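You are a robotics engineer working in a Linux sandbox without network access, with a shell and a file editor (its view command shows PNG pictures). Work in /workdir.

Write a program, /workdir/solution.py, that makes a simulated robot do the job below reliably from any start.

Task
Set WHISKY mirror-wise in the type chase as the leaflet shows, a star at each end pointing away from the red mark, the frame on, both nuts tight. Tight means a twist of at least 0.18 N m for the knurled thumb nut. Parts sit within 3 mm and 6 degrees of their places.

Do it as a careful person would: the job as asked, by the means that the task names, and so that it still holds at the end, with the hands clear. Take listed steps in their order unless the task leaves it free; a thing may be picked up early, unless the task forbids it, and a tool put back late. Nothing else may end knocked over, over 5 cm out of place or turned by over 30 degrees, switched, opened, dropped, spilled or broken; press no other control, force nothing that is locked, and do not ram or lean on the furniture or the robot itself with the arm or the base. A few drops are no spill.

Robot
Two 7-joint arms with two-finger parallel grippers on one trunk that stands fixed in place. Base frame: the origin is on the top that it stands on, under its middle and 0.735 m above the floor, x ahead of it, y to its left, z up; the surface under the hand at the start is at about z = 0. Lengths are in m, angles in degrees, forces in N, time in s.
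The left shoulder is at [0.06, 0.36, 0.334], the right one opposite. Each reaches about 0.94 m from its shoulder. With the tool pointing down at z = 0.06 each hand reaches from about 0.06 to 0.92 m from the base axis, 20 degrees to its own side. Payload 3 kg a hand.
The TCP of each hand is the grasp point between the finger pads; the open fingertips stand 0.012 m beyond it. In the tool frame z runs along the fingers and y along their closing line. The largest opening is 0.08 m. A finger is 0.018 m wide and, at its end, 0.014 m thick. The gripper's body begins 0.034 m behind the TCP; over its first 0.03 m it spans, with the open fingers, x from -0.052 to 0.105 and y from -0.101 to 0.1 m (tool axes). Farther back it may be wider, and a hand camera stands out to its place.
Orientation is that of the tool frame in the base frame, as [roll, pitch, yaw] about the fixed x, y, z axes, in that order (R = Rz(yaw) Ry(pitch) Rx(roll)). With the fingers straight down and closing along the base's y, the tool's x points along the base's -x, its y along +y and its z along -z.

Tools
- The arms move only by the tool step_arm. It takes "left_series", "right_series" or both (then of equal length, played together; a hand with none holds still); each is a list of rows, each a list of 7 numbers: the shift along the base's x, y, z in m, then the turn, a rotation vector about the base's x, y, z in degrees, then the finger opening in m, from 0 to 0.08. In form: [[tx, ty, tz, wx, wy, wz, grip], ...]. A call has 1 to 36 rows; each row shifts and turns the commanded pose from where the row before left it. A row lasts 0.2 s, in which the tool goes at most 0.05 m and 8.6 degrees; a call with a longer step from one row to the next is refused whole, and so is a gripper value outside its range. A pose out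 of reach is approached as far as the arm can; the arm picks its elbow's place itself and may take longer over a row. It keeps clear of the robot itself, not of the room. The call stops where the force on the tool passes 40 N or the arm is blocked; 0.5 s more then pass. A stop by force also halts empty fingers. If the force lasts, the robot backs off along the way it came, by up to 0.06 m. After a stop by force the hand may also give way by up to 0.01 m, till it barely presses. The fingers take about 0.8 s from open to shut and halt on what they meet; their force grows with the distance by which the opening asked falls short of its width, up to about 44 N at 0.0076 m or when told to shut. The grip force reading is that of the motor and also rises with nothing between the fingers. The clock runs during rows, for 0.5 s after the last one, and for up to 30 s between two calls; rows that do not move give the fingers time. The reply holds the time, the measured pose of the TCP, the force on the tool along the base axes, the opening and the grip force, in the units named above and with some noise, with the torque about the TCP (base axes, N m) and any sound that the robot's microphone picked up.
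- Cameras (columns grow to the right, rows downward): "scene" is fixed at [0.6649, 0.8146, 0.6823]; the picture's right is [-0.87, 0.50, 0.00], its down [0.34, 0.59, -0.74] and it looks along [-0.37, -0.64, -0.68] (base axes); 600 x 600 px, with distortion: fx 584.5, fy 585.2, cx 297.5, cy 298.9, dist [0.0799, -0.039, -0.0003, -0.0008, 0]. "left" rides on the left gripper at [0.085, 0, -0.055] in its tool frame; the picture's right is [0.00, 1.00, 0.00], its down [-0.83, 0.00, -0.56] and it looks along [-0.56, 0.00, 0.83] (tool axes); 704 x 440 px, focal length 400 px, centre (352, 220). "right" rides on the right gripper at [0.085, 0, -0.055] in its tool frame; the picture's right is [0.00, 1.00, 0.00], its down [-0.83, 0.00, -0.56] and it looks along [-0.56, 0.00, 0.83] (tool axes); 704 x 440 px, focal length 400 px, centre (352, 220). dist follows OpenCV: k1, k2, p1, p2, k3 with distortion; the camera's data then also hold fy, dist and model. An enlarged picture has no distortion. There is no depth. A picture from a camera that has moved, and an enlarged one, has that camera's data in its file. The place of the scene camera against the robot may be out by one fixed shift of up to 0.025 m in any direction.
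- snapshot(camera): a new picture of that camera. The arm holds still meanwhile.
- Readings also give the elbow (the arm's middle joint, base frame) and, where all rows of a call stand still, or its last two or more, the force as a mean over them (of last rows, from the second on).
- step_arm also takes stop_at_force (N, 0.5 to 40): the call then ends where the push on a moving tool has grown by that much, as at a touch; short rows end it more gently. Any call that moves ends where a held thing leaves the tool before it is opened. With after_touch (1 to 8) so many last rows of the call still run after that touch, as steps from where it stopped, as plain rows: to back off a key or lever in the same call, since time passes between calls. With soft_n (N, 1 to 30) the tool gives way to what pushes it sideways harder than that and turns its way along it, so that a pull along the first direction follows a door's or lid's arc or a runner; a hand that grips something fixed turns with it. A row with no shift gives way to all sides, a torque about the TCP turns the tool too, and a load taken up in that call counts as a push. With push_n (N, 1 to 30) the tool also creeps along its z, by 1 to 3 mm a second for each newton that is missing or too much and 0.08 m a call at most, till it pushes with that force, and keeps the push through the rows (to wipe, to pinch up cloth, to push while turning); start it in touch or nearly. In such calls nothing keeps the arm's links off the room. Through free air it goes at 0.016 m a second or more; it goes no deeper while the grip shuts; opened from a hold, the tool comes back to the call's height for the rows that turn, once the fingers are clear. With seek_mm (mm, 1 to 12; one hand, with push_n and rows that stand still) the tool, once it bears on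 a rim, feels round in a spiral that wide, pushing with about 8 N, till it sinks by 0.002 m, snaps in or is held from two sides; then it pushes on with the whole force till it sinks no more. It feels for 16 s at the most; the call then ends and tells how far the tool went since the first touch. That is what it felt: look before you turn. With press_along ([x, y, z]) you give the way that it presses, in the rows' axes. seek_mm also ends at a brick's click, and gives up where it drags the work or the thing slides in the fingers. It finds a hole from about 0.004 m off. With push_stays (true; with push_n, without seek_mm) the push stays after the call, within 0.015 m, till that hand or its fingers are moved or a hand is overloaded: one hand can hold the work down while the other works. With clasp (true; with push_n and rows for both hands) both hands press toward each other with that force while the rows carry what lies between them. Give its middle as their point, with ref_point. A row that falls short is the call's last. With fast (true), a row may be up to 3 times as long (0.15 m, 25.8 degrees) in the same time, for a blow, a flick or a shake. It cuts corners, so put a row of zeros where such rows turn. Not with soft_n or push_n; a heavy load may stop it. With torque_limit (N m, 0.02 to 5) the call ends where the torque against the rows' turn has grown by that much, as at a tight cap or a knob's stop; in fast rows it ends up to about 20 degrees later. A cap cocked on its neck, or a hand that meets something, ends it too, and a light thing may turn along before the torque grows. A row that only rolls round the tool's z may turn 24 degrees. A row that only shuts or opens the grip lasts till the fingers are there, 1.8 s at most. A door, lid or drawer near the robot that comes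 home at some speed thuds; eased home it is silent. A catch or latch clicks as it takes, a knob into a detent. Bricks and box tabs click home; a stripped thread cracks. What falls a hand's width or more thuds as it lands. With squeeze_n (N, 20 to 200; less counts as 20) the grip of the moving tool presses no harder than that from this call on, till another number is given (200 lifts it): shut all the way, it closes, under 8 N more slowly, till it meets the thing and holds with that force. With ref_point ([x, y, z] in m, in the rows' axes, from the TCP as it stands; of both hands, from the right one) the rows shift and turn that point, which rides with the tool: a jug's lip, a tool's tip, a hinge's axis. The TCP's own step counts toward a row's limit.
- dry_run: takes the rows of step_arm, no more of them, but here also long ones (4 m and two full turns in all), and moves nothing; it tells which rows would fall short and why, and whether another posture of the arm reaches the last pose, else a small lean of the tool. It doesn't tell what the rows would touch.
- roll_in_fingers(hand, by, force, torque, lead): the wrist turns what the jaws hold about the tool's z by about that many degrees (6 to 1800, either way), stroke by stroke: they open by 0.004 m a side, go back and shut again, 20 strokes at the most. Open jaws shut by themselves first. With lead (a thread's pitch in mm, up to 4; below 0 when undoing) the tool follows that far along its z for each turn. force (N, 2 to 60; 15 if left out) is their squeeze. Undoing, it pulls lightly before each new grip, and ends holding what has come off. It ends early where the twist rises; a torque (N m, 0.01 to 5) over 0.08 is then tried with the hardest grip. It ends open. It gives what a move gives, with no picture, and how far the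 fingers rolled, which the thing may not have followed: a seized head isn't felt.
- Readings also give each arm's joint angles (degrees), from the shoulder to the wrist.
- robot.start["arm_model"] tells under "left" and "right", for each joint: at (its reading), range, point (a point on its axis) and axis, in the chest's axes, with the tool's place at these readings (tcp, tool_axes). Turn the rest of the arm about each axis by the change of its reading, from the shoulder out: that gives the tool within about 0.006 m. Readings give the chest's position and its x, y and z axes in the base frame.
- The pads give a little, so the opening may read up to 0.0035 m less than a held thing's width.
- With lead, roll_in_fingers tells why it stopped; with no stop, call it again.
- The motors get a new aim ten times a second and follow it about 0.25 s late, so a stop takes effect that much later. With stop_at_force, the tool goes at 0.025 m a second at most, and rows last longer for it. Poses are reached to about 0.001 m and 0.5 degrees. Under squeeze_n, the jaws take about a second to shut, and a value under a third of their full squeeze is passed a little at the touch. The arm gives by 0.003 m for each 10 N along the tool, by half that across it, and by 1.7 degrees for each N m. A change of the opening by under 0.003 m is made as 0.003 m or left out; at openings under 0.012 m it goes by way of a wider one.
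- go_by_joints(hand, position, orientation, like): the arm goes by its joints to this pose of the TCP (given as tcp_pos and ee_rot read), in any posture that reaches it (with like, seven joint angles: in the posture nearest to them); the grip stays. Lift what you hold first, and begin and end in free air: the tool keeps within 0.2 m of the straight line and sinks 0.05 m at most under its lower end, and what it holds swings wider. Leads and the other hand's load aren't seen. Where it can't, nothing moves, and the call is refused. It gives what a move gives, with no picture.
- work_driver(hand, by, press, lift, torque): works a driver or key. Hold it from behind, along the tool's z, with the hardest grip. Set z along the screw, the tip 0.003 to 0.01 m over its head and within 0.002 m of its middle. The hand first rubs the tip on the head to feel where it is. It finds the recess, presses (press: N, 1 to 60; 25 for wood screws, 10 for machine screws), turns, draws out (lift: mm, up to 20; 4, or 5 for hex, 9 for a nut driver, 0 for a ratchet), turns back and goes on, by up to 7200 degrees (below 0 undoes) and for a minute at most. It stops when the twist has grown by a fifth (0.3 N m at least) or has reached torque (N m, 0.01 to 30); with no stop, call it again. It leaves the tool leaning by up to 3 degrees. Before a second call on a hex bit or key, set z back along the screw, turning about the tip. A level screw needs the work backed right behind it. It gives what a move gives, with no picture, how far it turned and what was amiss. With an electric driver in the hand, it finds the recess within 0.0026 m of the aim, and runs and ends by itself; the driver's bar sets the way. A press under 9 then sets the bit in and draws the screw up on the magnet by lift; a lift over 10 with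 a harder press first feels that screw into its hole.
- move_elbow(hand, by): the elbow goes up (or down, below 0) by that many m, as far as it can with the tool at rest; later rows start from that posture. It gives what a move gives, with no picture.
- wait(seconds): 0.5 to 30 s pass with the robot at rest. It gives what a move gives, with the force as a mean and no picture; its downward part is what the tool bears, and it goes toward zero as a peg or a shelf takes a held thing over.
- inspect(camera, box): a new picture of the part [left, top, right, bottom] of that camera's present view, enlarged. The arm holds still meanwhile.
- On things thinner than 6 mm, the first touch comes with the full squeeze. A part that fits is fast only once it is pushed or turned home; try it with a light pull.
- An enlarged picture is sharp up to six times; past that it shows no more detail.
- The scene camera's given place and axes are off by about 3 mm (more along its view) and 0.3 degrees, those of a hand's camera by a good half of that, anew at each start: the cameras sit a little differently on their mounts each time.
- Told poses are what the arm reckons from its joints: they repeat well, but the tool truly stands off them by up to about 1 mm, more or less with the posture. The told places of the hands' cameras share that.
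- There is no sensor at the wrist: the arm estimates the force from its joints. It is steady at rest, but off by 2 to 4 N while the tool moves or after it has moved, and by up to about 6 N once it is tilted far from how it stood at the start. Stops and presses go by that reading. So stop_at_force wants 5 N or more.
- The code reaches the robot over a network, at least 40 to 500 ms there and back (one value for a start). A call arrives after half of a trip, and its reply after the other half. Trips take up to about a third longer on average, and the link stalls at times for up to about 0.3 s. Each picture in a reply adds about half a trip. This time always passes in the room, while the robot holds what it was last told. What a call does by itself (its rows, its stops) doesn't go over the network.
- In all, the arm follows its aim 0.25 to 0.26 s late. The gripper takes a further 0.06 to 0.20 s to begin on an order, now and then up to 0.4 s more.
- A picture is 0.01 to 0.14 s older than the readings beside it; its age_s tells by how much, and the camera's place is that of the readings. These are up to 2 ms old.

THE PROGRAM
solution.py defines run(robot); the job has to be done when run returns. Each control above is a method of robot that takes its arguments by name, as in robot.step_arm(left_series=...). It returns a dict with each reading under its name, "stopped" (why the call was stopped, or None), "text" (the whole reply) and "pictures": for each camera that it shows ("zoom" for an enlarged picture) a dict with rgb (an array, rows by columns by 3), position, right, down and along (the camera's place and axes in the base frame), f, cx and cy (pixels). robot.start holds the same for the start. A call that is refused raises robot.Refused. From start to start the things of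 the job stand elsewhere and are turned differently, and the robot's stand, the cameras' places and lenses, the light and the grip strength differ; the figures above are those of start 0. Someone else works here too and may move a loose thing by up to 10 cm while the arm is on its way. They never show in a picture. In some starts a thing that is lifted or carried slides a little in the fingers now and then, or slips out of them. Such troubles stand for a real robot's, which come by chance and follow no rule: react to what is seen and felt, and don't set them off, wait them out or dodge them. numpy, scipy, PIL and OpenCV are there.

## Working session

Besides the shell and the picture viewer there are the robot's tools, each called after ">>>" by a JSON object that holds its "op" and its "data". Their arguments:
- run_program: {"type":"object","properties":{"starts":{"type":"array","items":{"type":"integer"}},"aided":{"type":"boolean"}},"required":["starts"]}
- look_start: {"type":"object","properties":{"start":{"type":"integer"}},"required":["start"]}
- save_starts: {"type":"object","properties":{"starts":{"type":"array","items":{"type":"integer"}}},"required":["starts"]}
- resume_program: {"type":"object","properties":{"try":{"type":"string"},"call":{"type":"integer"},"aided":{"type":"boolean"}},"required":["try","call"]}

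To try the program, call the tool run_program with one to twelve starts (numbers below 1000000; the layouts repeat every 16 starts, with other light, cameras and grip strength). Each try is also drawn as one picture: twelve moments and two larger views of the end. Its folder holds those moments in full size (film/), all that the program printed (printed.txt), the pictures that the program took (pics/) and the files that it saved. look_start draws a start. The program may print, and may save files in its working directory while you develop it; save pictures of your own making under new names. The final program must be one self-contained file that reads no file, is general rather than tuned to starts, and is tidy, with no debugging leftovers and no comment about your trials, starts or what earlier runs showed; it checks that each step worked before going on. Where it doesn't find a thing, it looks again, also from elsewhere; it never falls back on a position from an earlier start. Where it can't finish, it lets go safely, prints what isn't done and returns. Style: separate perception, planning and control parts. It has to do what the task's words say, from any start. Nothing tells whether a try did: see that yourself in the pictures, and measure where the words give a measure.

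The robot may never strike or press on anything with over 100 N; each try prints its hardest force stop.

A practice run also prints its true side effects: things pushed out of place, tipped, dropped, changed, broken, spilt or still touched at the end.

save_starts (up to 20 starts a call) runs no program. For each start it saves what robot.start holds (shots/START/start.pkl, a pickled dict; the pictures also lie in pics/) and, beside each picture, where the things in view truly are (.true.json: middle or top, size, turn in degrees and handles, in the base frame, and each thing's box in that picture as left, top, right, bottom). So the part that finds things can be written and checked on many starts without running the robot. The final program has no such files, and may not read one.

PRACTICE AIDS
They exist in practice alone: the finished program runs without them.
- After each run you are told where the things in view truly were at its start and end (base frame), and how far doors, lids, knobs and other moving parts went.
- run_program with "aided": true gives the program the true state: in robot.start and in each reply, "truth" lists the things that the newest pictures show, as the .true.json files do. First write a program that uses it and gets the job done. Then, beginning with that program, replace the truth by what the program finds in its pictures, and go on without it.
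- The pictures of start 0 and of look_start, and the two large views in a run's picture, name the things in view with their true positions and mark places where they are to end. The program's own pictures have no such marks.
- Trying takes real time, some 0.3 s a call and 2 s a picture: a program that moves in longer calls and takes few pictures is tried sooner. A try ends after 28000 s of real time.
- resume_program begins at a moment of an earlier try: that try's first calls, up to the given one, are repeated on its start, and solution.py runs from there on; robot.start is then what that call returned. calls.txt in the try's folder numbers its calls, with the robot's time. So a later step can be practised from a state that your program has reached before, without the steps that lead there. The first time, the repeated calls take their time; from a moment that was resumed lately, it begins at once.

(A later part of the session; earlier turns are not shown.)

```bash
cd /workdir && cat src/c_planning.py
```

```text
# ======================================================================================
# Planning
# ======================================================================================

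CAMERA_DOWN = 34.0       # the pitch at which a hand's camera looks straight down
CAMERA = pose_of(85, 0, -55, pitch=-CAMERA_DOWN) @ pose_of(yaw=90)    # in the tool's axes
HOVER = 100.0            # height of the TCP for close looks and for travel
FRAME_GRIP_X = 22.0      # the frame is held off its middle, so that one end of its window is in view
STROKE = 80.0            # a nut is turned by this much at a time, so the fingers miss the stars
NUT_GRIP = 15.8          # height of the TCP over the underside of a nut
JAW_PLAY = 18.0          # the fingers open by this much more than the part is wide
FINGER_WIDTH, FINGER_TIP = 18.0, 12.0

# A way to take a part: the hand, the part's pose, the tool's pose in the part's axes, the width
# between the fingers, and whether the part can go to its place as it is then held.
Grasp = namedtuple("Grasp", "side pose grip width direct")


def tool_pose(position, heading, pitch=0.0):
    """The tool pointing down; heading is the way its camera looks, and pitch lifts the camera."""
    return pose_of(*position, yaw=heading) @ pose_of(pitch=180 + pitch)


def heading_of(tool):
    return np.degrees(np.arctan2(-tool[0, 1], tool[1, 1]))


def pitch_of(tool):
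    return np.degrees(np.arctan2(tool[2, 0], -tool[2, 2]))


def camera_over(x, y, z, heading, pitch=CAMERA_DOWN):
    """The tool's pose that puts its camera at a place."""
    return tool_pose((x, y, z), heading, pitch) @ pose_of(*-CAMERA[:3, 3])


def at_height(tool, z):
    return raised(tool, z - tool[2, 3])


class Kinematics:
    """One arm's joints, from the robot's own model. It plans with the elbow upright."""

    def __init__(self, model, chest, tool):
        self.home, self.limits = np.array(model["at"], float), np.array(model["range"], float)
        self.points = transform(chest, 1000 * np.array(model["point"]))
        self.axes = np.array(model["axis"]) @ chest[:3, :3].T
        self.axes /= np.linalg.norm(self.axes, axis=1, keepdims=True)
        self.tool, self.shoulder = tool, self.points[1]
        self.roll_sense = -np.sign(self.axes[6] @ tool[:3, 2])
        self.limits[3, 0] = max(self.limits[3, 0], 32.0)    # short of the stretched arm

    def forward(self, joints):
        """The tool's pose, and a point and the direction of each joint's axis."""
        turns = Rotation.from_rotvec(self.axes * (joints - self.home)[:, None], degrees=True).as_matrix()
        motion, points, axes = np.eye(4), [], []
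        for point, axis, turn in zip(self.points, self.axes, turns):
            points.append(motion[:3, :3] @ point + motion[:3, 3])
            axes.append(motion[:3, :3] @ axis)
            link = np.eye(4)
            link[:3, :3], link[:3, 3] = turn, point - turn @ point
            motion = motion @ link
        return motion @ self.tool, np.array(points), np.array(axes)

    def polar(self, tool):
        """Bearing and distance of a pose from the shoulder, seen from above."""
        x, y = tool[:2, 3] - self.shoulder[:2]
        return np.degrees(np.arctan2(y, x)), np.hypot(x, y)

    def posture(self, goal):
        """Joint angles for a pose, or None."""
        swing = wrap(self.polar(goal)[0] - self.polar(self.tool)[0])
        joints = self.home.copy()
        joints[0] += np.sign(self.axes[0, 2]) * swing
        joints[6] += self.roll_sense * wrap(heading_of(goal) - heading_of(self.tool) - swing)
        for _ in range(25):
            tool, points, axes = self.forward(joints)
            miss = np.r_[difference(tool, goal), -joints[2]]
            if np.abs(miss).max() < 0.2:
                middle = self.limits[6].mean()
                joints[6] = middle + wrap(joints[6] - middle)
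                return joints
            slopes = np.vstack([np.radians(np.cross(axes, tool[:3, 3] - points).T), axes.T, np.eye(7)[2]])
            change = np.linalg.solve(slopes.T @ slopes + 1e-3 * np.eye(7), slopes.T @ miss)
            joints += change * min(1.0, 25 / np.abs(change).max())
        return None

    def roll_room(self, goal):
        """How far the wrist's last joint stays from its stops at a pose."""
        joints = self.posture(goal)
        return -1.0 if joints is None else min(joints[6] - self.limits[6, 0], self.limits[6, 1] - joints[6])

    def room(self, goal):
        """How far the joints stay from their limits at a pose; below 0 it is out of reach."""
        joints = self.posture(goal)
        if joints is None:
            return -1.0
        room = np.minimum(joints - self.limits[:, 0], self.limits[:, 1] - joints)
        room[3] *= 5     # the elbow may fold nearly all the way
        room[6] -= 8     # the wrist must not come near its stop
        return float(room.min())


def surface_points(box, spacing):
    spans = [np.linspace(low, high, int(np.ceil((high - low) / spacing)) + 1)
             for low, high in zip(box.low, box.high)]
    points = np.stack(np.meshgrid(*spans), axis=-1).reshape(-1, 3)
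    return transform(box.pose, points[np.any((points == box.low) | (points == box.high), axis=1)])


@lru_cache(maxsize=None)
def hand_points(opening):
    """Points on the fingers, the gripper, its camera and the wrist, in the tool's axes."""
    tool = np.eye(4)
    body = [block(tool, 44, 202, -34, -103), block(tool, 30, 34, -45, -82, x=-37),
            block(tool, 90, 32, -49, -85, x=67), block(tool, 100, 100, -108, -250)]
    return np.vstack([surface_points(box, 5) for box in finger_boxes(tool, opening)]
                     + [surface_points(box, 15) for box in body])


def gap_between(points, boxes):
    """The least distance from some points to some boxes."""
    middle = points.mean(axis=0)
    radius, gap = np.linalg.norm(points - middle, axis=1).max(), 100.0

    def distances(box, points):
        local = transform(inverse(box.pose), points)
        return np.linalg.norm(np.maximum(np.maximum(box.low - local, local - box.high), 0), axis=-1)

    for box in boxes:
        if distances(box, middle) < radius + gap:
            gap = min(gap, distances(box, points).min())
    return gap


class Scene:
    """What is known of the things on the top."""

    def __init__(self, shoulders):
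        self.chase = self.leaflet = self.rest = None
        self.loose = []      # parts that are yet to be fitted
        self.standing = [shoulder[:2] for shoulder in shoulders]    # places known to be on the top
        self.pillars = [(np.zeros(2), 70.0, 0.0)]    # the robot's own body: axis, radius, lower end
        self.pillars += [(shoulder[:2], *size) for shoulder in shoulders for size in ((100.0, 0.0), (135.0, 235.0))]

    def boxes(self, but=()):
        parts = [self.chase, self.leaflet, self.rest, *self.loose]
        parts += members_of(self.chase) if self.chase else []
        return [box for part in parts if part and part not in but for box in boxes_of(part)]

    def strangers(self, parts):
        """Those of some parts that stand where nothing was known to be."""
        return [part for part in parts if gap_between(part.pose[None, :3, 3], self.boxes()) > 8]

    def clearance(self, tool, opening, but=(), held=None):
        """How near the hand, with what it holds, comes to the top and to the things on it."""
        points = transform(tool, hand_points(round(opening)))
        if held:
            load = boxes_of(Part(held.kind, tool @ held.pose))
            points = np.vstack([points, *(surface_points(box, 8) for box in load)])
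        return min(points[:, 2].min() + 5, gap_between(points, self.boxes(but)))

    def body_gap(self, tool):
        """How near the hand comes to the robot's own body."""
        points = transform(tool, hand_points(80))
        return min(np.maximum(np.linalg.norm(points[:, :2] - axis, axis=1) - radius, low - points[:, 2]).min()
                   for axis, radius, low in self.pillars)


def slot_of(index):
    """The pose of a type in the chase's axes, with the line packed against the right end."""
    taken = sum(TYPE_WIDTH[kind] for kind in LINE[:index])
    x = POCKET[0] / 2 - taken - TYPE_WIDTH[LINE[index]] / 2
    return pose_of(x, 0, POCKET_FLOOR)


def swing_between(arm, start, goal, roll, lead):
    """Poses on an arc round the shoulder, with the wrist turning the way that its stop allows.

    With a lead of 1 the wrist turns first, with -1 last, and with 0 all the way along.
    """
    (bearing, radius), (end_bearing, end_radius) = arm.polar(start), arm.polar(goal)
    swing = wrap(end_bearing - bearing)
    expected = swing + arm.roll_sense * (arm.posture(goal)[6] - roll)
    turn = expected + wrap(heading_of(goal) - heading_of(start) - expected)
    first = np.array([bearing, radius, start[2, 3], heading_of(start), pitch_of(start)])
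    change = np.array([swing, end_radius - radius, goal[2, 3] - start[2, 3], turn,
                       pitch_of(goal) - pitch_of(start)])
    poses = []
    for share in np.linspace(0, 1, 13)[1:-1]:
        shares = share + lead * min(share, 1 - share) * np.array([-1, -1, -1, 1, 1])
        bearing, radius, z, heading, pitch = first + shares * change
        spot = transform(pose_of(*arm.shoulder[:2], z, yaw=bearing), (radius, 0, 0))
        poses.append(tool_pose(spot, heading, pitch))
    return [start, *poses, goal]


def plan_routes(arm, scene, start, roll, goal, opening, held=None):
    """Ways from one pose to another that miss the things on the top; each is a list of legs."""
    allowed = min(12.0, *(scene.clearance(end, opening, held=held) - 1 for end in (start, goal)))
    for height, lead in product((HOVER - 5, 160, 240, 330), (0, 1, -1)):
        ends = [at_height(end, max(end[2, 3], height)) for end in (start, goal)]
        if arm.posture(ends[1]) is None:
            continue
        arc = swing_between(arm, *ends, roll, lead)
        if all(arm.room(pose) > -0.5 for pose in arc[2:-1:2]) and all(
                scene.clearance(pose, opening, held=held) >= allowed for pose in arc):
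            yield [[start, arc[0]], arc, [arc[-1], goal]]


def grips_for(kind):
    """Tool poses in a part's axes, the least leaning first, each with the width that it holds."""
    if kind == "frame":
        return [(pose_of(yaw=yaw) @ tool_pose((-FRAME_GRIP_X, 0, 14), 0), FRAME[1]) for yaw in (0, 180)]
    grips = []
    for pitch in (0, 15, -15, 30, -30, 45, -45):
        if kind == "nut":
            grips += [(tool_pose((0, 0, NUT_GRIP + abs(pitch) / 15), heading, pitch), 2 * NUT_RADIUS)
                      for heading in (0, 180)]
            continue
        # The fingers must not stand out on the side where the type's neighbour will be.
        reach = FINGER_WIDTH / 2 + FINGER_TIP * np.sin(np.radians(abs(pitch))) + 1.7
        x = min(0.0, TYPE_WIDTH[kind] / 2 - reach) if abs(pitch) < 20 else 0.0
        grips += [(tool_pose((x, 0, 32), heading, pitch), BODY_DEPTH) for heading in (0, 180)]
        grips += [(tool_pose((0, 0, 32), heading, pitch), TYPE_WIDTH[kind]) for heading in (90, 270)]
    return grips


def reach_at(arm, tool):
    """The joints' room at a pose and at the hovering height over it."""
    room = arm.room(tool)
    return min(room, arm.room(at_height(tool, HOVER))) if room > 0 else room


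def room_to_fit(arm, kind, goal, grip):
    """The joints' room while a part that is held in some way is fitted at a pose."""
    if abs(grip[1, 1]) < 0.9 or abs(pitch_of(grip)) > (1 if kind == "nut" else 20):
        return -1.0
    turns = (-STROKE / 2, STROKE / 2) if kind == "nut" else (0,)
    return min(reach_at(arm, goal @ pose_of(yaw=turn) @ grip) for turn in turns)


def finger_overhang(kind, grip):
    """How far the fingers stand out from a type on the side where its neighbour will be."""
    reach = FINGER_WIDTH / 2 + FINGER_TIP * abs(grip[0, 2])
    return grip[0, 3] + reach - TYPE_WIDTH[kind] / 2


def is_well_held(kind, grip):
    """Whether a part can be fitted as it sits in the fingers."""
    if kind in GLYPHS:
        return abs(pitch_of(grip)) < 25 and finger_overhang(kind, grip) < 0 and 26 < grip[2, 3] < 43
    if kind == "nut":
        return abs(pitch_of(grip)) < 12 and abs(grip[0, 3]) < 6 and 10 < grip[2, 3] < 22
    return abs(pitch_of(grip)) < 15 and grip[2, 3] > 11


def plan_grasps(arms, scene, part, place, most_lean=90.0):
    """The ways to take a part, best first; the best ones bring it straight to its place."""
    ranked = []
    for (grip, width), side in product(grips_for(part.kind), arms):
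        lean = abs(pitch_of(grip))
        if lean > most_lean or (lean > 5 and sum(worth > 150 for worth, _ in ranked) > 1):
            break
        end_room = room_to_fit(arms[side], part.kind, scene.chase.pose @ place, grip)
        direct = end_room > 15
        for pose in twins_of(part):
            tool = pose @ grip
            room = reach_at(arms[side], tool)
            if room < 4:
                continue
            gap = min(scene.clearance(at_height(tool, z), width + JAW_PLAY, but=(part, scene.rest))
                      for z in np.linspace(tool[2, 3], HOVER, 3))
            body_gap = min(scene.body_gap(tool), scene.body_gap(at_height(tool, HOVER)))
            if gap < 1.5 or body_gap < -40:
                continue
            worth = min(room, 30) / 2 + 3 * min(gap, 12) - lean + 8 * (side == "left")
            worth += min(body_gap, 20) - 150 * (body_gap < 0) - 5 * (abs(grip[1, 1]) < 0.9)
            worth += direct * (100 + min(end_room, 30) / 2)
            ranked.append((worth, Grasp(side, pose, grip, width, direct)))
    return [grasp for _, grasp in sorted(ranked, key=lambda pair: -pair[0])]


def plan_pick(arms, scene, kind, place):
    """The parts of a kind, each with the ways to take it, best first."""
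    parts = sorted((part for part in scene.loose if part.kind == kind), key=lambda part: -part.score)
    parts = sorted(parts[:2 if kind in ("star", "nut") else 1],
                   key=lambda part: apart(part.pose, scene.chase.pose @ place))
    plans = [[(part, grasp) for grasp in plan_grasps(arms, scene, part, place)] for part in parts]
    return chain(*sorted(filter(None, plans), key=lambda plan: not plan[0][1].direct))


def plan_looks(arm, chase):
    """Three poses over one spot of the chase, with the wrist turned differently."""
    bearing, turns = arm.polar(chase)[0], (-70, 0, 70)
    spot = max((transform(chase, (x, 0, HOVER)) for x in (0, 40, 80)),
               key=lambda spot: min(30, arm.room(tool_pose(spot, bearing))))
    looks = [[tool_pose(spot, yaw_of(chase) + across + turn) for turn in turns] for across in (90, -90)]
    return max(looks, key=lambda tools: min(map(arm.roll_room, tools)))


def plan_set_down(arms, scene, side, held, place):
    """A free pose on the top where a held part can be left, and taken straight to its place."""
    middle = np.mean([arm.shoulder for arm in arms.values()], axis=0)
    spots = [scene.chase.pose @ pose_of(x, y) for x in range(-320, 321, 40) for y in range(-280, 1, 40)]
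    for spot in sorted(spots, key=lambda spot: apart(spot, scene.chase.pose) + apart(spot, pose_of(*middle)) / 2):
        if gap_between(spot[None, :3, 3], scene.boxes()) < 50 or not on_top(scene, spot):
            continue
        bearing = arms[side].polar(spot)[0]
        for turn in (0, 180, 45, 225, -45, 135, 90, 270):
            pose = pose_of(*spot[:2, 3], yaw=bearing + turn)
            tool = pose @ inverse(held.pose)
            if reach_at(arms[side], tool) < 20 or scene.clearance(raised(tool, 5), 50, held=held) < 7 or scene.body_gap(at_height(tool, HOVER)) < 20:
                continue
            if place is None:
                return pose
            grasps = plan_grasps(arms, scene, Part(held.kind, pose), place, most_lean=1)
            if grasps and grasps[0].direct:
                return pose
    return None


def on_top(scene, spot):
    """Whether a spot lies among the places where things were seen to stand."""
    corners = cv2.convexHull(np.array(scene.standing, np.float32))
    return cv2.pointPolygonTest(corners, tuple(map(float, spot[:2, 3])), True) > 0
```

```bash
cd /workdir && cat src/d_control.py
```

```text
# ======================================================================================
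# Control
# ======================================================================================

MOST_ROWS = 36
STILL = np.zeros(6)
LIGHT_SQUEEZE, FULL_SQUEEZE = 25.0, 200.0


class Setback(Exception):
    """A step did not work, but may be tried again."""


class NoWay(Setback):
    """A hand cannot get to a pose; it has not moved."""


class Dropped(Setback):
    """The held part has left the fingers."""


class Stuck(Exception):
    """The job cannot be finished."""


def steps_along(poses, shift, turn):
    """Eased steps along a line of poses, none longer than shift and turn."""
    moves = [difference(a, b) for a, b in zip(poses, poses[1:])]
    costs = [max(np.linalg.norm(move[:3]) / shift, np.linalg.norm(move[3:]) / turn, 1e-6) for move in moves]
    marks = np.r_[0, np.cumsum(costs)]
    if marks[-1] < 0.02:
        return []
    count = int(np.ceil(marks[-1] + 0.7))
    speeds = np.minimum(1, np.minimum(np.arange(count) + 0.7, np.arange(count)[::-1] + 0.6))
    path = [poses[0]]
    for mark in np.cumsum(speeds) / speeds.sum() * marks[-1]:
        leg = min(np.searchsorted(marks, mark), len(moves)) - 1
        path.append(stepped(poses[leg], moves[leg] * (mark - marks[leg]) / costs[leg]))
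    return [difference(a, b) for a, b in zip(path, path[1:])]


def roll_steps(angle, pace, sink):
    count = max(1, int(np.ceil(abs(angle) / pace)))
    return [np.array([0, 0, -sink, 0, 0, angle]) / count] * count


class Hand:
    """One arm with its gripper and camera. Both hands share the newest readings."""

    def __init__(self, robot, side, readings):
        self.robot, self.side, self.readings = robot, side, readings
        chest = np.eye(4)
        chest[:3, :3] = np.transpose(readings["chest axes"])
        chest[:3, 3] = 1000 * np.array(readings["chest position"])
        self.arm = Kinematics(readings["arm_model"][side], chest, self.pose)
        picture = readings["pictures"][side]
        self.size, self.focal = np.array(picture["rgb"].shape[1::-1]), picture["f"]
        self.opening = 80.0
        self.mount, self.calibrated = np.eye(4), False
        self.held, self.held_width = None, 0.0    # the held part has its pose in the tool's axes

    def read(self, name):
        return self.readings[f"{self.side}_{name}"]

    @property
    def pose(self):
        return pose_of(*1000 * np.array(self.read("tcp_pos")), *self.read("ee_rot"))

    @property
    def width(self):
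        return 1000 * self.read("width")

    def rows(self, steps, openings=None):
        openings = openings or [self.opening] * len(steps)
        return [[*map(float, step[:3] / 1000), *map(float, step[3:]), opening / 1000]
                for step, opening in zip(steps, openings)]

    def send(self, steps, openings=None, **options):
        """Play steps; the answer is why they were stopped, or None."""
        rows, stopped = self.rows(steps, openings), None
        while rows and not stopped:
            reply = self.robot.step_arm(**{f"{self.side}_series": rows[:MOST_ROWS]}, **options)
            self.readings.update(reply)
            rows, stopped = rows[MOST_ROWS:], reply["stopped"]
            if self.held and self.width < self.held_width - 4:
                kind, self.held = self.held.kind, None
                raise Dropped(f"the {kind} slipped out of the fingers")
        return stopped

    def can_follow(self, poses):
        """Ask the robot whether the arm can go through some poses."""
        steps = [difference(a, b) for a, b in zip([self.pose, *poses], poses)]
        reply = self.robot.dry_run(**{f"{self.side}_series": self.rows(steps)})
        return not reply.get(f"{self.side} hand would fall short")

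    def follow(self, legs):
        """Travel through free air, coming to rest at the end of each leg."""
        steps = []
        for leg in legs:
            part = steps_along(leg, 35.0, 7.5)
            steps += part + [STILL] * bool(part)
        stopped = self.send(steps + [STILL])
        miss = difference(self.pose, legs[-1][-1])
        if stopped or np.linalg.norm(miss[:3]) > 8 or np.linalg.norm(miss[3:]) > 4:
            raise Setback(f"the {self.side} hand did not get where it was to go")

    def elbow_aside(self):
        """Whether the elbow has swung well out of the upright plane through shoulder and hand."""
        plane = pose_of(*self.arm.shoulder, yaw=self.arm.polar(self.pose)[0])
        return abs(transform(inverse(plane), 1000 * np.array(self.read("elbow")))[1]) > 90

    def raise_elbow(self):
        if self.elbow_aside():
            with suppress(self.robot.Refused):
                self.readings.update(self.robot.move_elbow(hand=self.side, by=0.3))

    def go_by(self, legs):
        """Follow a route. An elbow that the robot has swung aside is raised as soon as may be."""
        self.raise_elbow()
        poses = [pose for leg in legs for pose in leg[1:]]
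        if self.elbow_aside():
            while poses and self.elbow_aside():
                piece, poses = poses[:4], poses[4:]
                self.follow([[self.pose, *piece]])
                self.raise_elbow()
            legs = [[self.pose, *poses]]
        if poses:
            self.follow(legs)
            self.raise_elbow()

    def feel_to(self, goal, pace=4.0, force=8.0):
        """Go straight and slowly to a pose; the answer is whether something stopped the hand."""
        steps = steps_along([self.pose, goal], pace, 2.0)
        return bool(steps) and bool(self.send(steps + [STILL], stop_at_force=force))

    def settle(self, goal, shift=0.25, turn=0.3, rounds=4):
        """Work off the error that friction in the joints leaves.

        The error that may stay is shift along the closing line and turn about the vertical;
        every other way it is twice as much.
        """
        limits = np.array([2 * shift, shift, 2 * shift, 2 * turn, 2 * turn, turn])
        level = pose_of(yaw=heading_of(goal))[:3, :3]
        for _ in range(rounds):
            miss = difference(self.pose, goal)
            if np.all(np.abs(miss.reshape(2, 3) @ level).ravel() <= limits):
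                break
            step = miss - np.clip(miss / 2, -0.35, 0.35)
            if self.send([step / 4] * 4 + [STILL], stop_at_force=8.0):
                break

    def lift(self, z=HOVER):
        if self.pose[2, 3] < z - 2:
            self.send(steps_along([self.pose, at_height(self.pose, z)], 15.0, 5.0) + [STILL])

    def open(self, opening):
        self.held, self.opening = None, float(min(opening, 80.0))
        self.send([STILL])

    def shut(self):
        self.opening = 0.0
        self.send([STILL, STILL], squeeze_n=FULL_SQUEEZE)

    def seek(self):
        """Feel round in a small spiral till the load sinks into place."""
        self.send([STILL] * 3, push_n=6.0, seek_mm=3.0)

    def twist(self, angle, pace, torque, sink=0.0):
        """Turn clockwise about the vertical; the answer is whether the twist stopped the hand."""
        return bool(self.send(roll_steps(-angle, pace, sink) + [STILL], torque_limit=torque))

    def regrip(self, heading, opening, squeeze, rise=0.0):
        """Open the fingers, turn the wrist back to a heading, and shut them again."""
        steps = roll_steps(wrap(heading - heading_of(self.pose)), 8.0 if rise else 21.0, -rise)
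        self.opening = 0.0
        self.send([STILL, *steps, STILL, STILL], [opening] * (len(steps) + 2) + [0.0],
                  squeeze_n=squeeze)

    def load(self):
        """The held part in the base frame."""
        return Part(self.held.kind, self.pose @ self.held.pose)

    def view_of(self, picture):
        return View(picture, self.mount, finger_boxes(self.pose, self.width + 1))

    def enlarged(self, low, high):
        box = [int(round(value)) for value in (*low, *high)]
        return self.robot.inspect(camera=self.side, box=box)["pictures"]["zoom"]

    def look(self):
        return self.view_of(self.robot.snapshot(camera=self.side)["pictures"][self.side])

    def look_sharply(self):
        """The whole view at twice the size, joined from its four quarters."""
        half = self.size // 2
        tiles = [[self.enlarged(half * (column, row), half * (column + 1, row + 1))
                  for column in (0, 1)] for row in (0, 1)]
        rgb = np.vstack([np.hstack([tile["rgb"] for tile in row]) for row in tiles])
        return self.view_of(dict(tiles[0][0], rgb=rgb))
```

```bash
cd /workdir && cat src/e_job.py
```

```text
# ======================================================================================
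# The job
# ======================================================================================

# Where a hand waits: its bearing and distance from the shoulder, and its height.
PARKING = {"left": (50.0, 420.0, 450.0), "right": (25.0, 330.0, 480.0)}

# Places for a hand's camera, high over the top: the hand, x, y, heading and pitch. The first
# four are always visited, the others while something is missing.
SURVEY = [("left", 380, 270, -45, 0), ("left", 260, 150, -45, CAMERA_DOWN),
          ("left", 380, 270, -45, CAMERA_DOWN), ("left", 500, 390, -45, CAMERA_DOWN),
          ("left", 370, 540, 20, CAMERA_DOWN), ("right", 250, -60, 55, CAMERA_DOWN),
          ("right", 290, 200, 70, CAMERA_DOWN), ("left", 580, 500, 15, CAMERA_DOWN),
          ("left", 200, 640, 60, CAMERA_DOWN)]
TRIES = 6
NUT_OPENING = 2 * NUT_RADIUS + 7
TIGHT_TWIST = 0.5    # N m as the arm reads it, which may be 0.25 N m more than the true twist


def all_boxes(parts):
    return [box for part in parts for box in boxes_of(part)]


class Job:
    def __init__(self, robot):
        readings = dict(robot.start)
        self.hands = {side: Hand(robot, side, readings) for side in ("left", "right")}
        self.arms = {side: hand.arm for side, hand in self.hands.items()}
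        self.scene = Scene([arm.shoulder for arm in self.arms.values()])
        self.hand = self.hands["right"]    # the hand at work

    # ---- Getting about

    def travel(self, goal, then=()):
        """Go to a pose by a free way, from which the arm can also go on to some further poses."""
        hand = self.hand
        routes = plan_routes(hand.arm, self.scene, hand.pose, hand.read("joint angles")[6], goal,
                             max(hand.width, hand.opening), hand.held)
        for legs in islice(routes, 4):
            if hand.can_follow([pose for leg in legs for pose in leg[1:]] + list(then)):
                return hand.go_by(legs)
        raise NoWay(f"the {hand.side} hand has no free way")

    def park(self):
        bearing, radius, height = PARKING[self.hand.side]
        spot = pose_of(*self.hand.arm.shoulder[:2], height, yaw=bearing) @ pose_of(x=radius)
        self.travel(tool_pose(spot[:3, 3], bearing))

    def use(self, side):
        """Make room for one hand by parking the other."""
        if self.hand.side != side:
            self.park()
            self.hand = self.hands[side]
        return self.hand

    # ---- Looking

    def survey(self):
        """Look over the top till all that is still needed has been found."""
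        scene, views, found = self.scene, [], []
        members = scene.chase.members if scene.chase else ()
        wanted = Counter(LINE + ("frame", "nut", "nut")) - Counter(part.kind for part in members)
        chase = frame = None
        for side, x, y, heading, pitch in SURVEY:
            with suppress(NoWay):
                hand = self.use(side)
                hand.opening = 80.0
                self.travel(camera_over(x, y, 450, heading, pitch))
                views.append(hand.look_sharply() if pitch else hand.look())
                found += find_types(views[-1]) + find_nuts(views[-1]) if pitch else []
            if len(views) < 4:
                continue
            scene.leaflet = scene.leaflet or find_leaflet(views)
            chase = chase or (members and confirm(views, scene.chase)) or find_chase(views)
            frame = frame or (find_frame(views) if wanted["frame"] else None)
            if chase:
                scene.chase = replace(chase, members=members)
            if frame:
                scene.rest = scene.rest or Part("rest", at_height(frame.pose, 0))
            scene.loose = [frame] if frame else []
            scene.loose += distinct(scene.strangers(found))
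            if chase and scene.leaflet and not wanted - Counter(part.kind for part in scene.loose):
                break
        if not (chase and scene.leaflet):
            raise Setback("the chase or the leaflet was not found")
        scene.standing += [part.pose[:2, 3] for part in scene.loose]

    def calibrate(self):
        """Find how the camera sits on the hand, from looks at the chase as the wrist turns."""
        hand, chase, fits = self.hand, self.scene.chase, []
        for tool in plan_looks(hand.arm, chase.pose):
            self.travel(tool)
            fits.append(fit_edges([hand.look()], Part("chase", chase.pose), (9, 9, 3, 0.5, 0.5, 1.5),
                                  all_boxes(members_of(chase))))
            if fits[-1].support[1] < 0.3:
                raise Setback("the chase is not where it was")
        hand.mount, chase.pose = calibrate(fits, chase.pose, hand.mount)
        hand.calibrated = True

    def measure_chase(self, view, with_members=False):
        """The chase's pose as the arm reckons it in its present posture."""
        chase, hidden = self.scene.chase, boxes_of(self.hand.load()) if self.hand.held else []
        if not with_members:
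            chase, hidden = Part("chase", chase.pose), hidden + all_boxes(members_of(chase))
        fit = fit_edges([view], chase, (4, 4, 1.5, 0, 0, 1.5), hidden)
        if fit.support[1] < 0.3:
            raise Setback("the chase is not where it was")
        self.scene.chase.pose = at_height(fit.pose, 0)
        return fit.pose

    def measure_load(self, view):
        """Find how the held part sits in the fingers; it may slide and turn between the pads."""
        hand, held = self.hand, self.hand.held
        spread = np.array((4, 1.5, 2, 0.5, 3, 1) if held.kind == "frame" else (4, 1.5, 4, 0, 6, 0))
        if abs(held.pose[1, 1]) < 0.7:
            spread = spread[[1, 0, 2, 4, 3, 5]]
        for scale in (1.0, 2.5):
            fit = fit_edges([view], hand.load(), scale * spread)
            if min(fit.support[:2]) > 0.3:
                held.pose = inverse(hand.pose) @ fit.pose
                return
        raise Setback(f"the {held.kind} has moved in the fingers")

    def measure_loose(self, view, part):
        """The exact pose of a loose part that the hand hovers over."""
        guess = part
        if part.kind in GLYPHS:
            guess = read_glyph(view, *part.pose[:2, 3], reach=12)
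            if guess.kind != part.kind or guess.score < 0.6:
                raise Setback(f"the {part.kind} is not where it was")
            guess.pose = min(twins_of(guess), key=lambda pose: turn_between(pose, part.pose))
        spread = {"nut": (12, 12, 0, 0, 0, 0), "frame": (9, 9, 0, 0, 0, 2)}
        fit = fit_edges([view], guess, spread.get(part.kind, (2, 2, 0, 0, 0, 6)))
        if min(fit.support[:2]) < (0.5 if part.kind == "nut" else 0.25):
            raise Setback(f"the {part.kind} is not where it was")
        return fit.pose

    def measure_member(self, view, chase, member, spread=(3, 2, 0, 0, 0, 3)):
        """Correct a part's pose in the chase; the answer is whether it was seen there."""
        others = [other for other in self.scene.chase.members if other is not member]
        hidden = all_boxes([Part("chase", chase), *members_of(Part("chase", chase, members=others))])
        fit = fit_edges([view], Part(member.kind, chase @ member.pose), spread, hidden)
        if fit.support[1] > 0.3:
            member.pose = inverse(chase) @ fit.pose
        return fit.support[1] > 0.3

    def check_way_down(self, view, tool, opening):
        """Make sure that nothing has been put where the hand is about to go."""
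        strangers = self.scene.strangers(find_types(view) + find_nuts(view))
        if gap_between(transform(tool, hand_points(round(opening))), all_boxes(strangers)) < 2:
            raise Setback("something has been moved into the hand's way")

    # ---- Taking parts

    def take(self, part, grasp):
        hand = self.use(grasp.side)
        if not hand.calibrated:
            self.calibrate()
        hand.opening = grasp.width + JAW_PLAY
        tool = grasp.pose @ grasp.grip
        self.travel(at_height(tool, HOVER), then=[tool])
        view = hand.look()
        part.pose = self.measure_loose(view, Part(part.kind, grasp.pose))
        tool = part.pose @ grasp.grip
        self.check_way_down(view, tool, hand.opening)
        hand.follow([[hand.pose, at_height(tool, 70)]])
        if hand.feel_to(tool, 5.0, 10.0):
            raise Setback(f"the fingers met something beside the {part.kind}")
        hand.settle(tool, 0.4, 0.6, 2)
        hand.shut()
        if not -3.0 < hand.width - grasp.width < 1.5:
            hand.open(grasp.width + JAW_PLAY)
            raise Setback(f"the fingers did not get the {part.kind}")
        hand.held, hand.held_width = Part(part.kind, inverse(grasp.grip)), hand.width
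        self.scene.loose.remove(part)
        hand.lift()

    def set_down(self, place=None):
        """Leave the load on a free spot, from which it can be taken straight to its place."""
        hand = self.hand
        hand.lift()
        pose = plan_set_down(self.arms, self.scene, hand.side, hand.held, place)
        if pose is None:
            raise Stuck(f"there is no room to set the {hand.held.kind} down")
        self.travel(at_height(pose @ inverse(hand.held.pose), HOVER))
        with suppress(Setback):
            self.measure_load(hand.look())
        tool, kind = pose @ inverse(hand.held.pose), hand.held.kind
        hand.follow([[hand.pose, at_height(tool, HOVER)]])
        hand.feel_to(raised(tool, 12), 5.0)
        hand.feel_to(raised(tool, -0.5), 2.0)
        pose = hand.load().pose
        hand.open(hand.width + 16)
        self.scene.loose.append(Part(kind, pose_of(*pose[:2, 3], yaw=yaw_of(pose))))
        hand.lift()

    def take_any(self, kind, place):
        """Take a part of some kind; the answer is whether it can go to its place as it is held."""
        for part, grasp in plan_pick(self.arms, self.scene, kind, place):
            with suppress(NoWay):
                self.take(part, grasp)
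                return grasp.direct
        raise Setback(f"no {kind} was found that a hand can take")

    def fetch(self, kind, place):
        """Get a part into a hand, and bring it over its place in the chase."""
        for _ in range(4):
            if self.take_any(kind, place):
                self.travel(at_height(self.scene.chase.pose @ place @ inverse(self.hand.held.pose), HOVER))
                return self.hand
            self.set_down(place)
        raise Setback(f"the {kind} could not be taken squarely")

    def aim(self, place):
        """Look at the load and at the chase; the answer is the tool's pose that seats the load."""
        view, held = self.hand.look(), self.hand.held
        self.measure_load(view)
        if not is_well_held(held.kind, inverse(held.pose)):
            raise Setback(f"the {held.kind} has slid in the fingers")
        chase = self.measure_chase(view, with_members=held.kind == "frame")
        return chase @ place @ inverse(held.pose)

    def shifted(self, tool, x=0.0, y=0.0, z=0.0):
        """A pose moved along the chase's axes."""
        return pose_of(*self.scene.chase.pose[:3, :3] @ (x, y, z)) @ tool

    def let_go(self, place):
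        """Release the load, and check from above that it sits in its place."""
        hand, member = self.hand, Part(self.hand.held.kind, place)
        hand.open(hand.width + 14)
        hand.lift()
        view = hand.look()
        self.scene.chase.members += (member,)
        if not self.measure_member(view, self.measure_chase(view), member):
            self.scene.chase.members = self.scene.chase.members[:-1]
            raise Setback(f"the {member.kind} does not sit in its place")

    # ---- The steps

    def set_type(self, index):
        """Lower a type beside its neighbour, and slide it up against it."""
        kind, place, last = LINE[index], slot_of(index), index == len(LINE) - 1
        hand, rim = self.fetch(kind, place), CHASE[2] - POCKET_FLOOR + 2.5
        if hand.feel_to(self.shifted(self.aim(place), x=-3.5, z=rim), 5.0):
            raise Setback(f"the {kind} met something over the chase")
        for more, aside in ((0, 0), (0, 0), (-0.4, 0.4), (0.4, -0.4), (-0.4, -0.4), (0.4, 0.4)):
            gap, tool = (0.6 if last else 1.5) + more, self.aim(place)
            hand.feel_to(self.shifted(tool, -gap, aside, rim), 1.0)
            hand.settle(self.shifted(tool, -gap, aside, rim), 0.4)
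            if not hand.feel_to(self.shifted(tool, -gap, aside, 1.3), 1.5):
                hand.settle(self.shifted(tool, x=-gap, z=1.3), 0.25, rounds=6)
                hand.feel_to(self.shifted(tool, x=-gap if last else 0.7, z=0.2), 0.6)
                return self.let_go(place)
            hand.lift(tool[2, 3] + rim + 1)
            hand.feel_to(self.shifted(tool, x=0.5, z=rim), 0.6)
        raise Setback(f"the {kind} does not go into the pocket")

    def check_line(self):
        """Measure the types, which the frame has to pass."""
        hand, chase = self.hand, self.scene.chase
        hand.opening = 80.0
        views = [tool_pose(chase.pose[:3, 3], yaw_of(chase.pose) + turn) for turn in (0, 180)]
        self.travel(at_height(max(views, key=hand.arm.room) @ pose_of(x=FRAME_GRIP_X), HOVER + 10))
        view = hand.look()
        pose = self.measure_chase(view)
        for member in chase.members:
            self.measure_member(view, pose, member)

    def set_frame(self):
        self.check_line()
        place, over = pose_of(0.3, 0, FRAME_SEAT), POCKET_FLOOR + GLYPH_TOP - FRAME_SEAT
        hand = self.fetch("frame", place)
        if hand.feel_to(raised(self.aim(place), over + 3), 5.0):
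            raise Setback("the frame met something over the chase")
        for along in (0, 0, -0.5, 0.5, -1, 1):
            tool = self.shifted(self.aim(place), x=along)
            hand.settle(raised(tool, over), 0.2, 0.15, 8)
            hand.feel_to(raised(tool, -1), 1.5)
            if hand.pose[2, 3] < tool[2, 3] + 1.5:
                return self.let_go(place)
            hand.feel_to(raised(tool, over + 1), 3.0, 20.0)
        raise Setback("the frame does not go over the types")

    def put_on_nut(self, side):
        """Lower a nut over a stud till it bears on the thread, and give it a first turn."""
        place, over = pose_of(side * STUD_X, 0, NUT_SEAT), STUD_TOP - NUT_SEAT
        hand = self.fetch("nut", place)
        if hand.feel_to(raised(self.aim(place), over + 16), 5.0):
            raise Setback("the nut met something over the chase")
        for _ in range(3):
            tool = self.aim(place)
            hand.feel_to(raised(tool, over + 1.5), 4.0)
            hand.settle(raised(tool, over + 1.5), 0.3, 1.0, 3)
            hand.feel_to(raised(tool, 3), 1.0, 6.0)
            if hand.pose[2, 3] > tool[2, 3] + over - 4.5:
                hand.seek()
            self.measure_load(hand.look())
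            nut = Part("nut", inverse(self.scene.chase.pose) @ hand.load().pose)
            if apart(nut.pose, place) < 3 and nut.pose[2, 3] < STUD_TOP - 4:
                hand.twist(STROKE / 2, 8.0, TIGHT_TWIST, sink=0.5)
                hand.open(NUT_OPENING + 2)
                self.scene.chase.members += (Part("nut", at_height(place, nut.pose[2, 3])),)
                return
            hand.lift(tool[2, 3] + over + 16)
        raise Setback("the nut does not go over the stud")

    def nut_on(self, side):
        return next(part for part in self.scene.chase.members
                    if part.kind == "nut" and part.pose[0, 3] * side > 0)

    def face_nut(self, nut):
        """Set the open fingers round a nut on its stud; the answer is its height over its seat."""
        hand = self.hand
        hand.open(NUT_OPENING)
        heading = min((yaw_of(self.scene.chase.pose) + turn for turn in (0, 180)),
                      key=lambda heading: abs(wrap(heading - heading_of(hand.pose))))

        def grip():
            return tool_pose((self.scene.chase.pose @ nut.pose)[:3, 3] + (0, 0, NUT_GRIP), heading)

        hand.follow([[hand.pose, tool_pose(hand.pose[:3, 3], heading)]])
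        view = hand.look()
        if not self.measure_member(view, self.measure_chase(view), nut, (0.5, 0.5, 3, 1, 1, 0)):
            raise Setback("the nut is not on its stud")
        nut.pose = pose_of(np.sign(nut.pose[0, 3]) * STUD_X, 0, nut.pose[2, 3])
        hand.feel_to(grip(), 1.0)
        return nut.pose[2, 3] - NUT_SEAT

    def tighten_nut(self, side):
        """Run a nut down in strokes with a light grip, then tighten it with the hardest."""
        hand, nut = self.hand, self.nut_on(side)
        height, sink, idle = self.face_nut(nut), 1.0, 0
        start = heading_of(hand.pose) + STROKE / 2
        while height > 0.4 and idle < 3:
            count = int(np.clip(round(height / NUT_PITCH * 360 / STROKE), 1, 5))
            for stroke in range(count):
                hand.regrip(start, NUT_OPENING, LIGHT_SQUEEZE, rise=sink * (stroke > 0))
                if hand.twist(STROKE, 8.0 if sink else 16.0, TIGHT_TWIST, sink):
                    break
            before, height = height, self.face_nut(nut)
            idle = idle + 1 if before - height < 0.08 * count else 0
            sink = 1.0 * (idle > 0)
        if height > 1.0:
            raise Stuck("a nut does not run down its stud")
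        stops = 0
        for _ in range(8):
            hand.regrip(start, NUT_OPENING, FULL_SQUEEZE)
            stops += hand.twist(STROKE, 5.0, TIGHT_TWIST)
            if stops == 2:
                break
        height = self.face_nut(nut)
        hand.lift()
        if height > 1.0 or not stops:
            raise Stuck("a nut does not come tight")

    # ---- The whole

    def recover(self):
        """After a setback: free the hand, and see anew where everything is."""
        if self.hand.held:
            self.set_down()
        self.hand.lift()
        self.survey()

    def attempt(self, step, *arguments):
        for number in range(TRIES):
            try:
                if number:
                    self.recover()
                return step(*arguments)
            except Setback as setback:
                print(f"Setback: {setback}.")
        raise Stuck("too many setbacks")

    def leave(self):
        """Let go of any load where it can stand, and take the hand away."""
        with suppress(Setback, Stuck):
            if self.hand.held:
                self.set_down()
        with suppress(Setback):
            self.hand.lift()
            self.park()

    def do(self):
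        steps = [("finding the parts", self.survey)]
        steps += [(f"type {index + 1} ({kind})", self.set_type, index) for index, kind in enumerate(LINE)]
        steps += [("the frame", self.set_frame)]
        for name, side in (("right", 1), ("left", -1)):
            steps += [(f"putting on the {name} nut", self.put_on_nut, side),
                      (f"tightening the {name} nut", self.tighten_nut, side)]
        try:
            while steps:
                self.attempt(*steps[0][1:])
                steps.pop(0)
            print("Done: the line is set, the frame is on and both nuts are tight.")
        except Stuck as reason:
            print(f"Stopped: {reason}. Not done: {', '.join(step[0] for step in steps)}.")
        self.leave()


def run(robot):
    Job(robot).do()
```

```bash
cd /workdir && cat src/dev.py src/x1.py build.py tmp/p.sh tmp/lg.py tmp/st.py tmp/ed.py; ls runs | tail -20; ls tmp; nproc
```

```text
# ---------------- development hooks (not part of the final program)
import pickle, sys, traceback, time
np.set_printoptions(precision=2, suppress=True, linewidth=200)
LOG = dict(views=[], fits=[], states={}); DEV = dict(truth=[], job=None)

import builtins
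_LINES = []
def _log(*a): _LINES.append(' '.join(map(str, a)))
def print(*a):
    _log('PRINT', *a); builtins.print(*a)
def _who(n=2):
    f = sys._getframe(n); names = []
    while f and len(names) < 3:
        if not f.f_code.co_name.startswith(('_', '<')): names.append(f.f_code.co_name)
        f = f.f_back
    return '<'.join(names)
def _tname(t):
    n = t['name']
    if 'star' in n and 'type' in n: return 'star'
    if 'letter' in n: return n.split()[2].upper()
    for k in ('rest', 'chase', 'frame', 'nut', 'leaflet'):
        if k in n: return k
def _tpose(t):
    k = _tname(t); p = pose_of(t['centre'][0]*1e3, t['centre'][1]*1e3, t['foot_top_z'][0]*1e3, yaw=t['yaw'])
    return p @ pose_of(y={'chase': -11, 'leaflet': -96.5}.get(k, 0))
def _six(d): return np.r_[d[:3, 3], Rotation.from_matrix(d[:3, :3]).as_euler('xyz', degrees=True)]
def _vs_truth(kind, pose):
    c = [t for t in DEV['truth'] if _tname(t) == kind]
    if not c: return ''
    t = min(c, key=lambda t: apart(_tpose(t), pose)); d = _six(inverse(_tpose(t)) @ pose)
    n = 360/PERIOD.get(kind, 360); d[5] = wrap(n*d[5])/n
    return f"truth {d[0]:.1f} {d[1]:.1f} {d[2]:.1f} yaw {d[5]:.1f} tilt {t['tilt']}"
def _flat(p): return p and (p.kind, None if p.pose is None else p.pose.copy(), p.score, [_flat(m) for m in p.members])
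def _part(f): return f and Part(f[0], f[1], f[2], tuple(map(_part, f[3])))
def _state(j):
    s = j.scene
    return dict(working=j.hand.side, chase=_flat(s.chase), leaflet=_flat(s.leaflet), rest=_flat(s.rest), loose=[_flat(p) for p in s.loose], standing=list(s.standing),
        hands={k: dict(mount=h.mount, calibrated=h.calibrated, opening=h.opening, held=_flat(h.held), held_width=h.held_width) for k, h in j.hands.items()})
def resumed(robot):
    import base64
    st, start = pickle.loads(base64.b64decode(RESUME)); now = dict(robot.start)
    start['pictures'] = {k: dict(f=f, rgb=np.zeros((440, 704, 3))) for k, f in start['pictures'].items()}
    robot.start = start; j = Job(robot); s = j.scene; j.hand = j.hands[st['working']]
    j.hands['left'].readings.update(now); j.hands['left'].readings.update(robot.wait(seconds=0.5))
    s.chase, s.leaflet, s.rest, s.loose, s.standing = _part(st['chase']), _part(st['leaflet']), _part(st['rest']), [_part(p) for p in st['loose']], st['standing']
    for k, h in j.hands.items(): vars(h).update(st['hands'][k], held=_part(st['hands'][k]['held']))
    return j
class _Robot:
    def __init__(s, r): s.r = r; s.start = r.start; s.Refused = r.Refused; s.n = 0
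    def __getattr__(s, name):
        def call(**kw):
            if DEV['job']: LOG['states'][s.n] = _state(DEV['job'])
            try: rep = getattr(s.r, name)(**kw)
            finally: s.n += 1
            if name == 'dry_run' and any('fall short' in k and v for k, v in rep.items()): _log(f'#{s.n} DRY', len(list(kw.values())[0]), rep['text'][:420].replace('\n', ' | '))
            if rep.get('truth') is not None: DEV['truth'] = rep['truth']
            if rep.get('pictures'): DEV['pic'] = list(rep['pictures'].values())[0]
            return rep
        return call
_send = Hand.send
def _dev_send(self, steps, openings=None, **o):
    r = '!'
    try:
        r = _send(self, steps, openings, **o); return r
    finally:
        p = self.pose; rel = ''
        ch = DEV['job'].scene.chase if DEV['job'] else None
        if ch is not None and self.held is not None: rel = f"load@chase {_six(inverse(ch.pose) @ self.load().pose)}"
        _log(f"#{self.robot.n} {self.readings['clock']:.0f}s {self.side[0]} {_who()} n{len(steps)} {p[:3,3]} h{heading_of(p):.1f} p{pitch_of(p):.1f} F{self.read('force')} Tz{self.read('torque')[2]} w{self.width:.1f} q{np.round(self.read('joint angles')).astype(int).tolist()} {rel} {r or ''}")
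Hand.send = _dev_send
_look = Hand.view_of
def _dev_look(self, picture):
    v = _look(self, picture); v.id = len(LOG['views']); pic = dict(picture)
    pic['png'] = cv2.imencode('.png', np.ascontiguousarray(pic.pop('rgb')), [cv2.IMWRITE_PNG_COMPRESSION, 1])[1].tobytes()
    LOG['views'].append(dict(pic=pic, who=_who(), side=self.side, tool=self.pose, width=self.width, mount=self.mount, truth=DEV['truth'], call=self.robot.n,
        held=self.held and (self.held.kind, self.held.pose.copy()), hidden=[tuple(b) for b in v.hidden_by]))
    _log(f"#{self.robot.n} view {v.id} {_who()} f{v.focal:.0f}")
    return v
Hand.view_of = _dev_look
_fit = fit_edges
def fit_edges(views, part, spread, boxes=(), **kw):
    r = _fit(views, part, spread, boxes, **kw); who = _who()
    if not who.startswith('find_') or 'find_frame' in who:
        LOG['fits'].append(dict(views=[v.id for v in views], kind=part.kind, pose=part.pose.copy(), spread=spread, boxes=[tuple(b) for b in boxes], kw=kw, who=who, out=r.pose, support=r.support,
            members=[(m.kind, m.pose) for m in getattr(part, 'members', ())]))
        _log(f"   fit{len(LOG['fits'])-1} {part.kind} {who} move {_six(inverse(part.pose) @ r.pose)} support {r.support} {_vs_truth(part.kind, r.pose)}")
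    return r
_calibrate = calibrate
def calibrate(*a):
    r = _calibrate(*a); _log('   mount', _six(r[0])); return r
_survey = Job.survey
def _dev_survey(self, *a, **k):
    try: return _survey(self, *a, **k)
    finally:
        s = self.scene
        for p in [s.chase, s.leaflet, *s.loose]:
            if p: _log(f"   seen {p.kind} {p.score:.2f} {_six(p.pose)} {_vs_truth(p.kind, p.pose)}")
Job.survey = _dev_survey
_init = Job.__init__
def _dev_init(self, robot): _init(self, robot); DEV['job'] = self
Job.__init__ = _dev_init
_run = run
def run(robot):
    DEV['truth'] = robot.start.get('truth') or []; t = time.time()
    if 'arm_model' in robot.start and 'RESUME' not in globals(): LOG['start'] = dict(robot.start, pictures={k: p['f'] for k, p in robot.start['pictures'].items()})
    else: LOG['start'] = pickle.loads(__import__('base64').b64decode(RESUME))[1]
    try: globals().get('experiment', _run)(_Robot(robot))
    except Exception: print(traceback.format_exc())
    if DEV['job']:
        LOG['states']['end'] = _state(DEV['job'])
        for p in DEV['job'].scene.chase.members if DEV['job'].scene.chase else (): _log('fitted', p.kind, p.pose is not None and _six(p.pose))
    _log('real time', round(time.time()-t), 'cpu', round(time.process_time()))
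    open('log.txt', 'w').write('\n'.join(_LINES)+'\n')
    pickle.dump(LOG, open('log.pkl', 'wb'))
def experiment(robot):
    job=resumed(robot); hand=job.hand
    _log('RES',hand.read('joint angles'),hand.read('elbow'),job.hands['left'].read('joint angles'),job.hands['left'].read('elbow'))
    for part,grasp in plan_pick(job.arms,job.scene,'star',slot_of(7)):
        tool=grasp.pose@grasp.grip; _log('RES',grasp.side,heading_of(tool))
        for legs in islice(plan_routes(hand.arm, job.scene, hand.pose, hand.read("joint angles")[6], at_height(tool,HOVER),40),2):
            _log('RES',hand.can_follow([p for leg in legs for p in leg[1:]]+[tool]))
import sys,glob
parts=[open(f).read().rstrip('\n')+'\n' for f in sorted(glob.glob('/workdir/src/[a-e]_*.py'))]
src='\n\n'.join(parts)
open('/workdir/tmp/sol.py','w').write(src)
for extra in sys.argv[1:]:
    if ':' in extra:
        import pickle,base64
        r,c=extra.split(':'); L=pickle.load(open(glob.glob(f'/workdir/runs/{r}*/log.pkl')[0],'rb'))
        src+='\nRESUME='+repr(base64.b64encode(pickle.dumps((L['states'][int(c) if c!='end' else c],L['start']))).decode())+'\n'; continue
    src+='\n\n'+open(f'/workdir/src/{extra}.py').read()
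open('/workdir/solution.py','w').write(src)
compile(src,'solution.py','exec')
print('built',len(src.splitlines()),'lines')
#!/bin/bash
# compact view of a run's log:  p.sh NNN[_startS] [cols]
d=$(ls -d /workdir/runs/$1* | head -1)
sed -e 's/<do<run//; s/<set_type<do//; s/<set_type//; s/<attempt//; s/ q\[[^]]*\]//; s/; the commanded pose now.*//; s/  */ /g; s/\[ /[/g; s/ \]/]/g; s/ tilt 0//; s/load@chase/@/; s/ Tz[-0-9.]*//; s/measure_/m_/' "$d/log.txt" | grep -v ' view [0-9]' | cut -c1-${2:-200}
import sys,pickle,glob; sys.path.insert(0,'/workdir/tmp')
import sol
from sol import *
from sheet import sheet
np.set_printoptions(precision=2,suppress=True,linewidth=200)
def load(run):
    f=glob.glob(f'/workdir/runs/{run}*/log.pkl')[0]; return pickle.load(open(f,'rb'))
def rgb(v): return cv2.imdecode(np.frombuffer(v['pic']['png'],np.uint8),1)
def view(L,i,mount=None):
    v=L['views'][i]; p=dict(v['pic'],rgb=rgb(v)); o=View(p,v['mount'] if mount is None else mount,[Box(*b) for b in v['hidden']]); o.rgb=p['rgb']; o.id=i; return o
def six(d): return np.r_[d[:3,3],Rotation.from_matrix(d[:3,:3]).as_euler('xyz',degrees=True)]
def part_of(f,key='pose'):
    p=Part(f['kind'],f[key])
    if f.get('members'): p.members=[Part(*m) for m in f['members']]
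    return p
def refit(L,k,**kw):
    f=L['fits'][k]; V=[view(L,i) for i in f['views']]
    return V,fit_edges(V,part_of(f),kw.pop('spread',f['spread']),[Box(*b) for b in f['boxes']],**{**f['kw'],**kw})
def overlay(v,fit,scale=1):
    im=cv2.resize(np.ascontiguousarray(v.rgb[...,::-1]),None,fx=scale,fy=scale,interpolation=cv2.INTER_CUBIC)
    for vv,local,t,n,w in fit.matches:
        if vv is not v: continue
        for u,ww in zip(v.project(transform(fit.pose,local))[0],w):
            cv2.circle(im,tuple(np.rint(((u+.5)*scale-.5)*16).astype(int)),20,(0,255,0) if ww>0.4 else (0,0,255),-1,cv2.LINE_AA,4)
    return np.ascontiguousarray(im[::-1,::-1])
def tname(t):
    n=t['name']
    if 'star' in n and 'type' in n: return 'star'
    if 'letter' in n: return n.split()[2].upper()
    for k in('rest','chase','frame','nut','leaflet'):
        if k in n: return k
def tpose(t):
    k=tname(t); p=pose_of(t['centre'][0]*1e3,t['centre'][1]*1e3,t['foot_top_z'][0]*1e3,yaw=t['yaw'])
    return p@pose_of(y={'chase':-11,'leaflet':-96.5}.get(k,0))
if __name__=='__main__':
    L=load(sys.argv[1]); ims=[]; names=[]
    for a in sys.argv[4:]:
        if a[0]=='v': ims.append(np.ascontiguousarray(rgb(L['views'][int(a[1:])])[::-1,::-1,::-1]))
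        else:
            V,f=refit(L,int(a)); ims.append(overlay(V[0],f)); print(a,six(inverse(L['fits'][int(a)]['pose'])@f.pose),f.support)
        names.append(a)
    cv2.imwrite('/workdir/tmp/o.png',sheet(ims,int(sys.argv[2]),float(sys.argv[3]),names))
from lg import *
def part_(f): return f and Part(f[0],f[1],f[2],tuple(map(part_,f[3])))
class FakeRobot:
    Refused=Exception
def job_at(L,n):
    st=L['states'][n]; start=dict(L['start']); start['pictures']={k:dict(f=f,rgb=np.zeros((440,704,3))) for k,f in start['pictures'].items()}
    r=FakeRobot(); r.start=start; j=Job(r); s=j.scene
    s.chase,s.leaflet,s.rest,s.loose,s.standing=part_(st['chase']),part_(st['leaflet']),part_(st['rest']),[part_(p) for p in st['loose']],st['standing']
    for k,h in j.hands.items(): vars(h).update(st['hands'][k],held=part_(st['hands'][k]['held']))
    return j
import os; os.chdir('/workdir')
A,B,C,D,E,V=['src/'+n for n in('a_head.py','b_perception.py','c_planning.py','d_control.py','e_job.py','dev.py')]
def sub(f,a,b,n=1):
    s=open(f).read(); assert s.count(a)>=1,(f,a); open(f,'w').write(s.replace(a,b) if n==0 else s.replace(a,b,n))
def between(f,a,b,new):
    s=open(f).read(); i=s.index(a); j=s.index(b,i) if b else len(s); open(f,'w').write(s[:i]+new+s[j:])
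016_start27
016_start28
016_start29
016_start30
016_start31
017_start1
018_start1
019_start1
020_start1
021_start1
022_start1
023_start1
024_start1
025_start1
026_start1
027_start2
027_start3
027_start4
027_start5
028_start5
ba.py
ba1.pkl
ba1.py
ba2.py
cal.py
ed.py
fing.py
fing2.py
geo.py
glyphs.pkl
glyphs.py
hand.py
leaf.png
leafgeo.py
lg.py
m0.png
m1.png
m2.png
m3.png
mont.py
o.png
o1.png
p.sh
q.py
scene16.pkl
scene17.pkl
scene18.pkl
scene19.pkl
scene20.pkl
scene21.pkl
scene22.pkl
scene23.pkl
scene24.pkl
scene25.pkl
scene26.pkl
scene27.pkl
scene28.pkl
scene29.pkl
scene30.pkl
scene31.pkl
sheet.py
sol.py
st.py
sv.py
sv1.pkl
sv1.py
t1.py
t2.py
t2b.py
t3.py
t4.py
top.png
top_all.png
2
```

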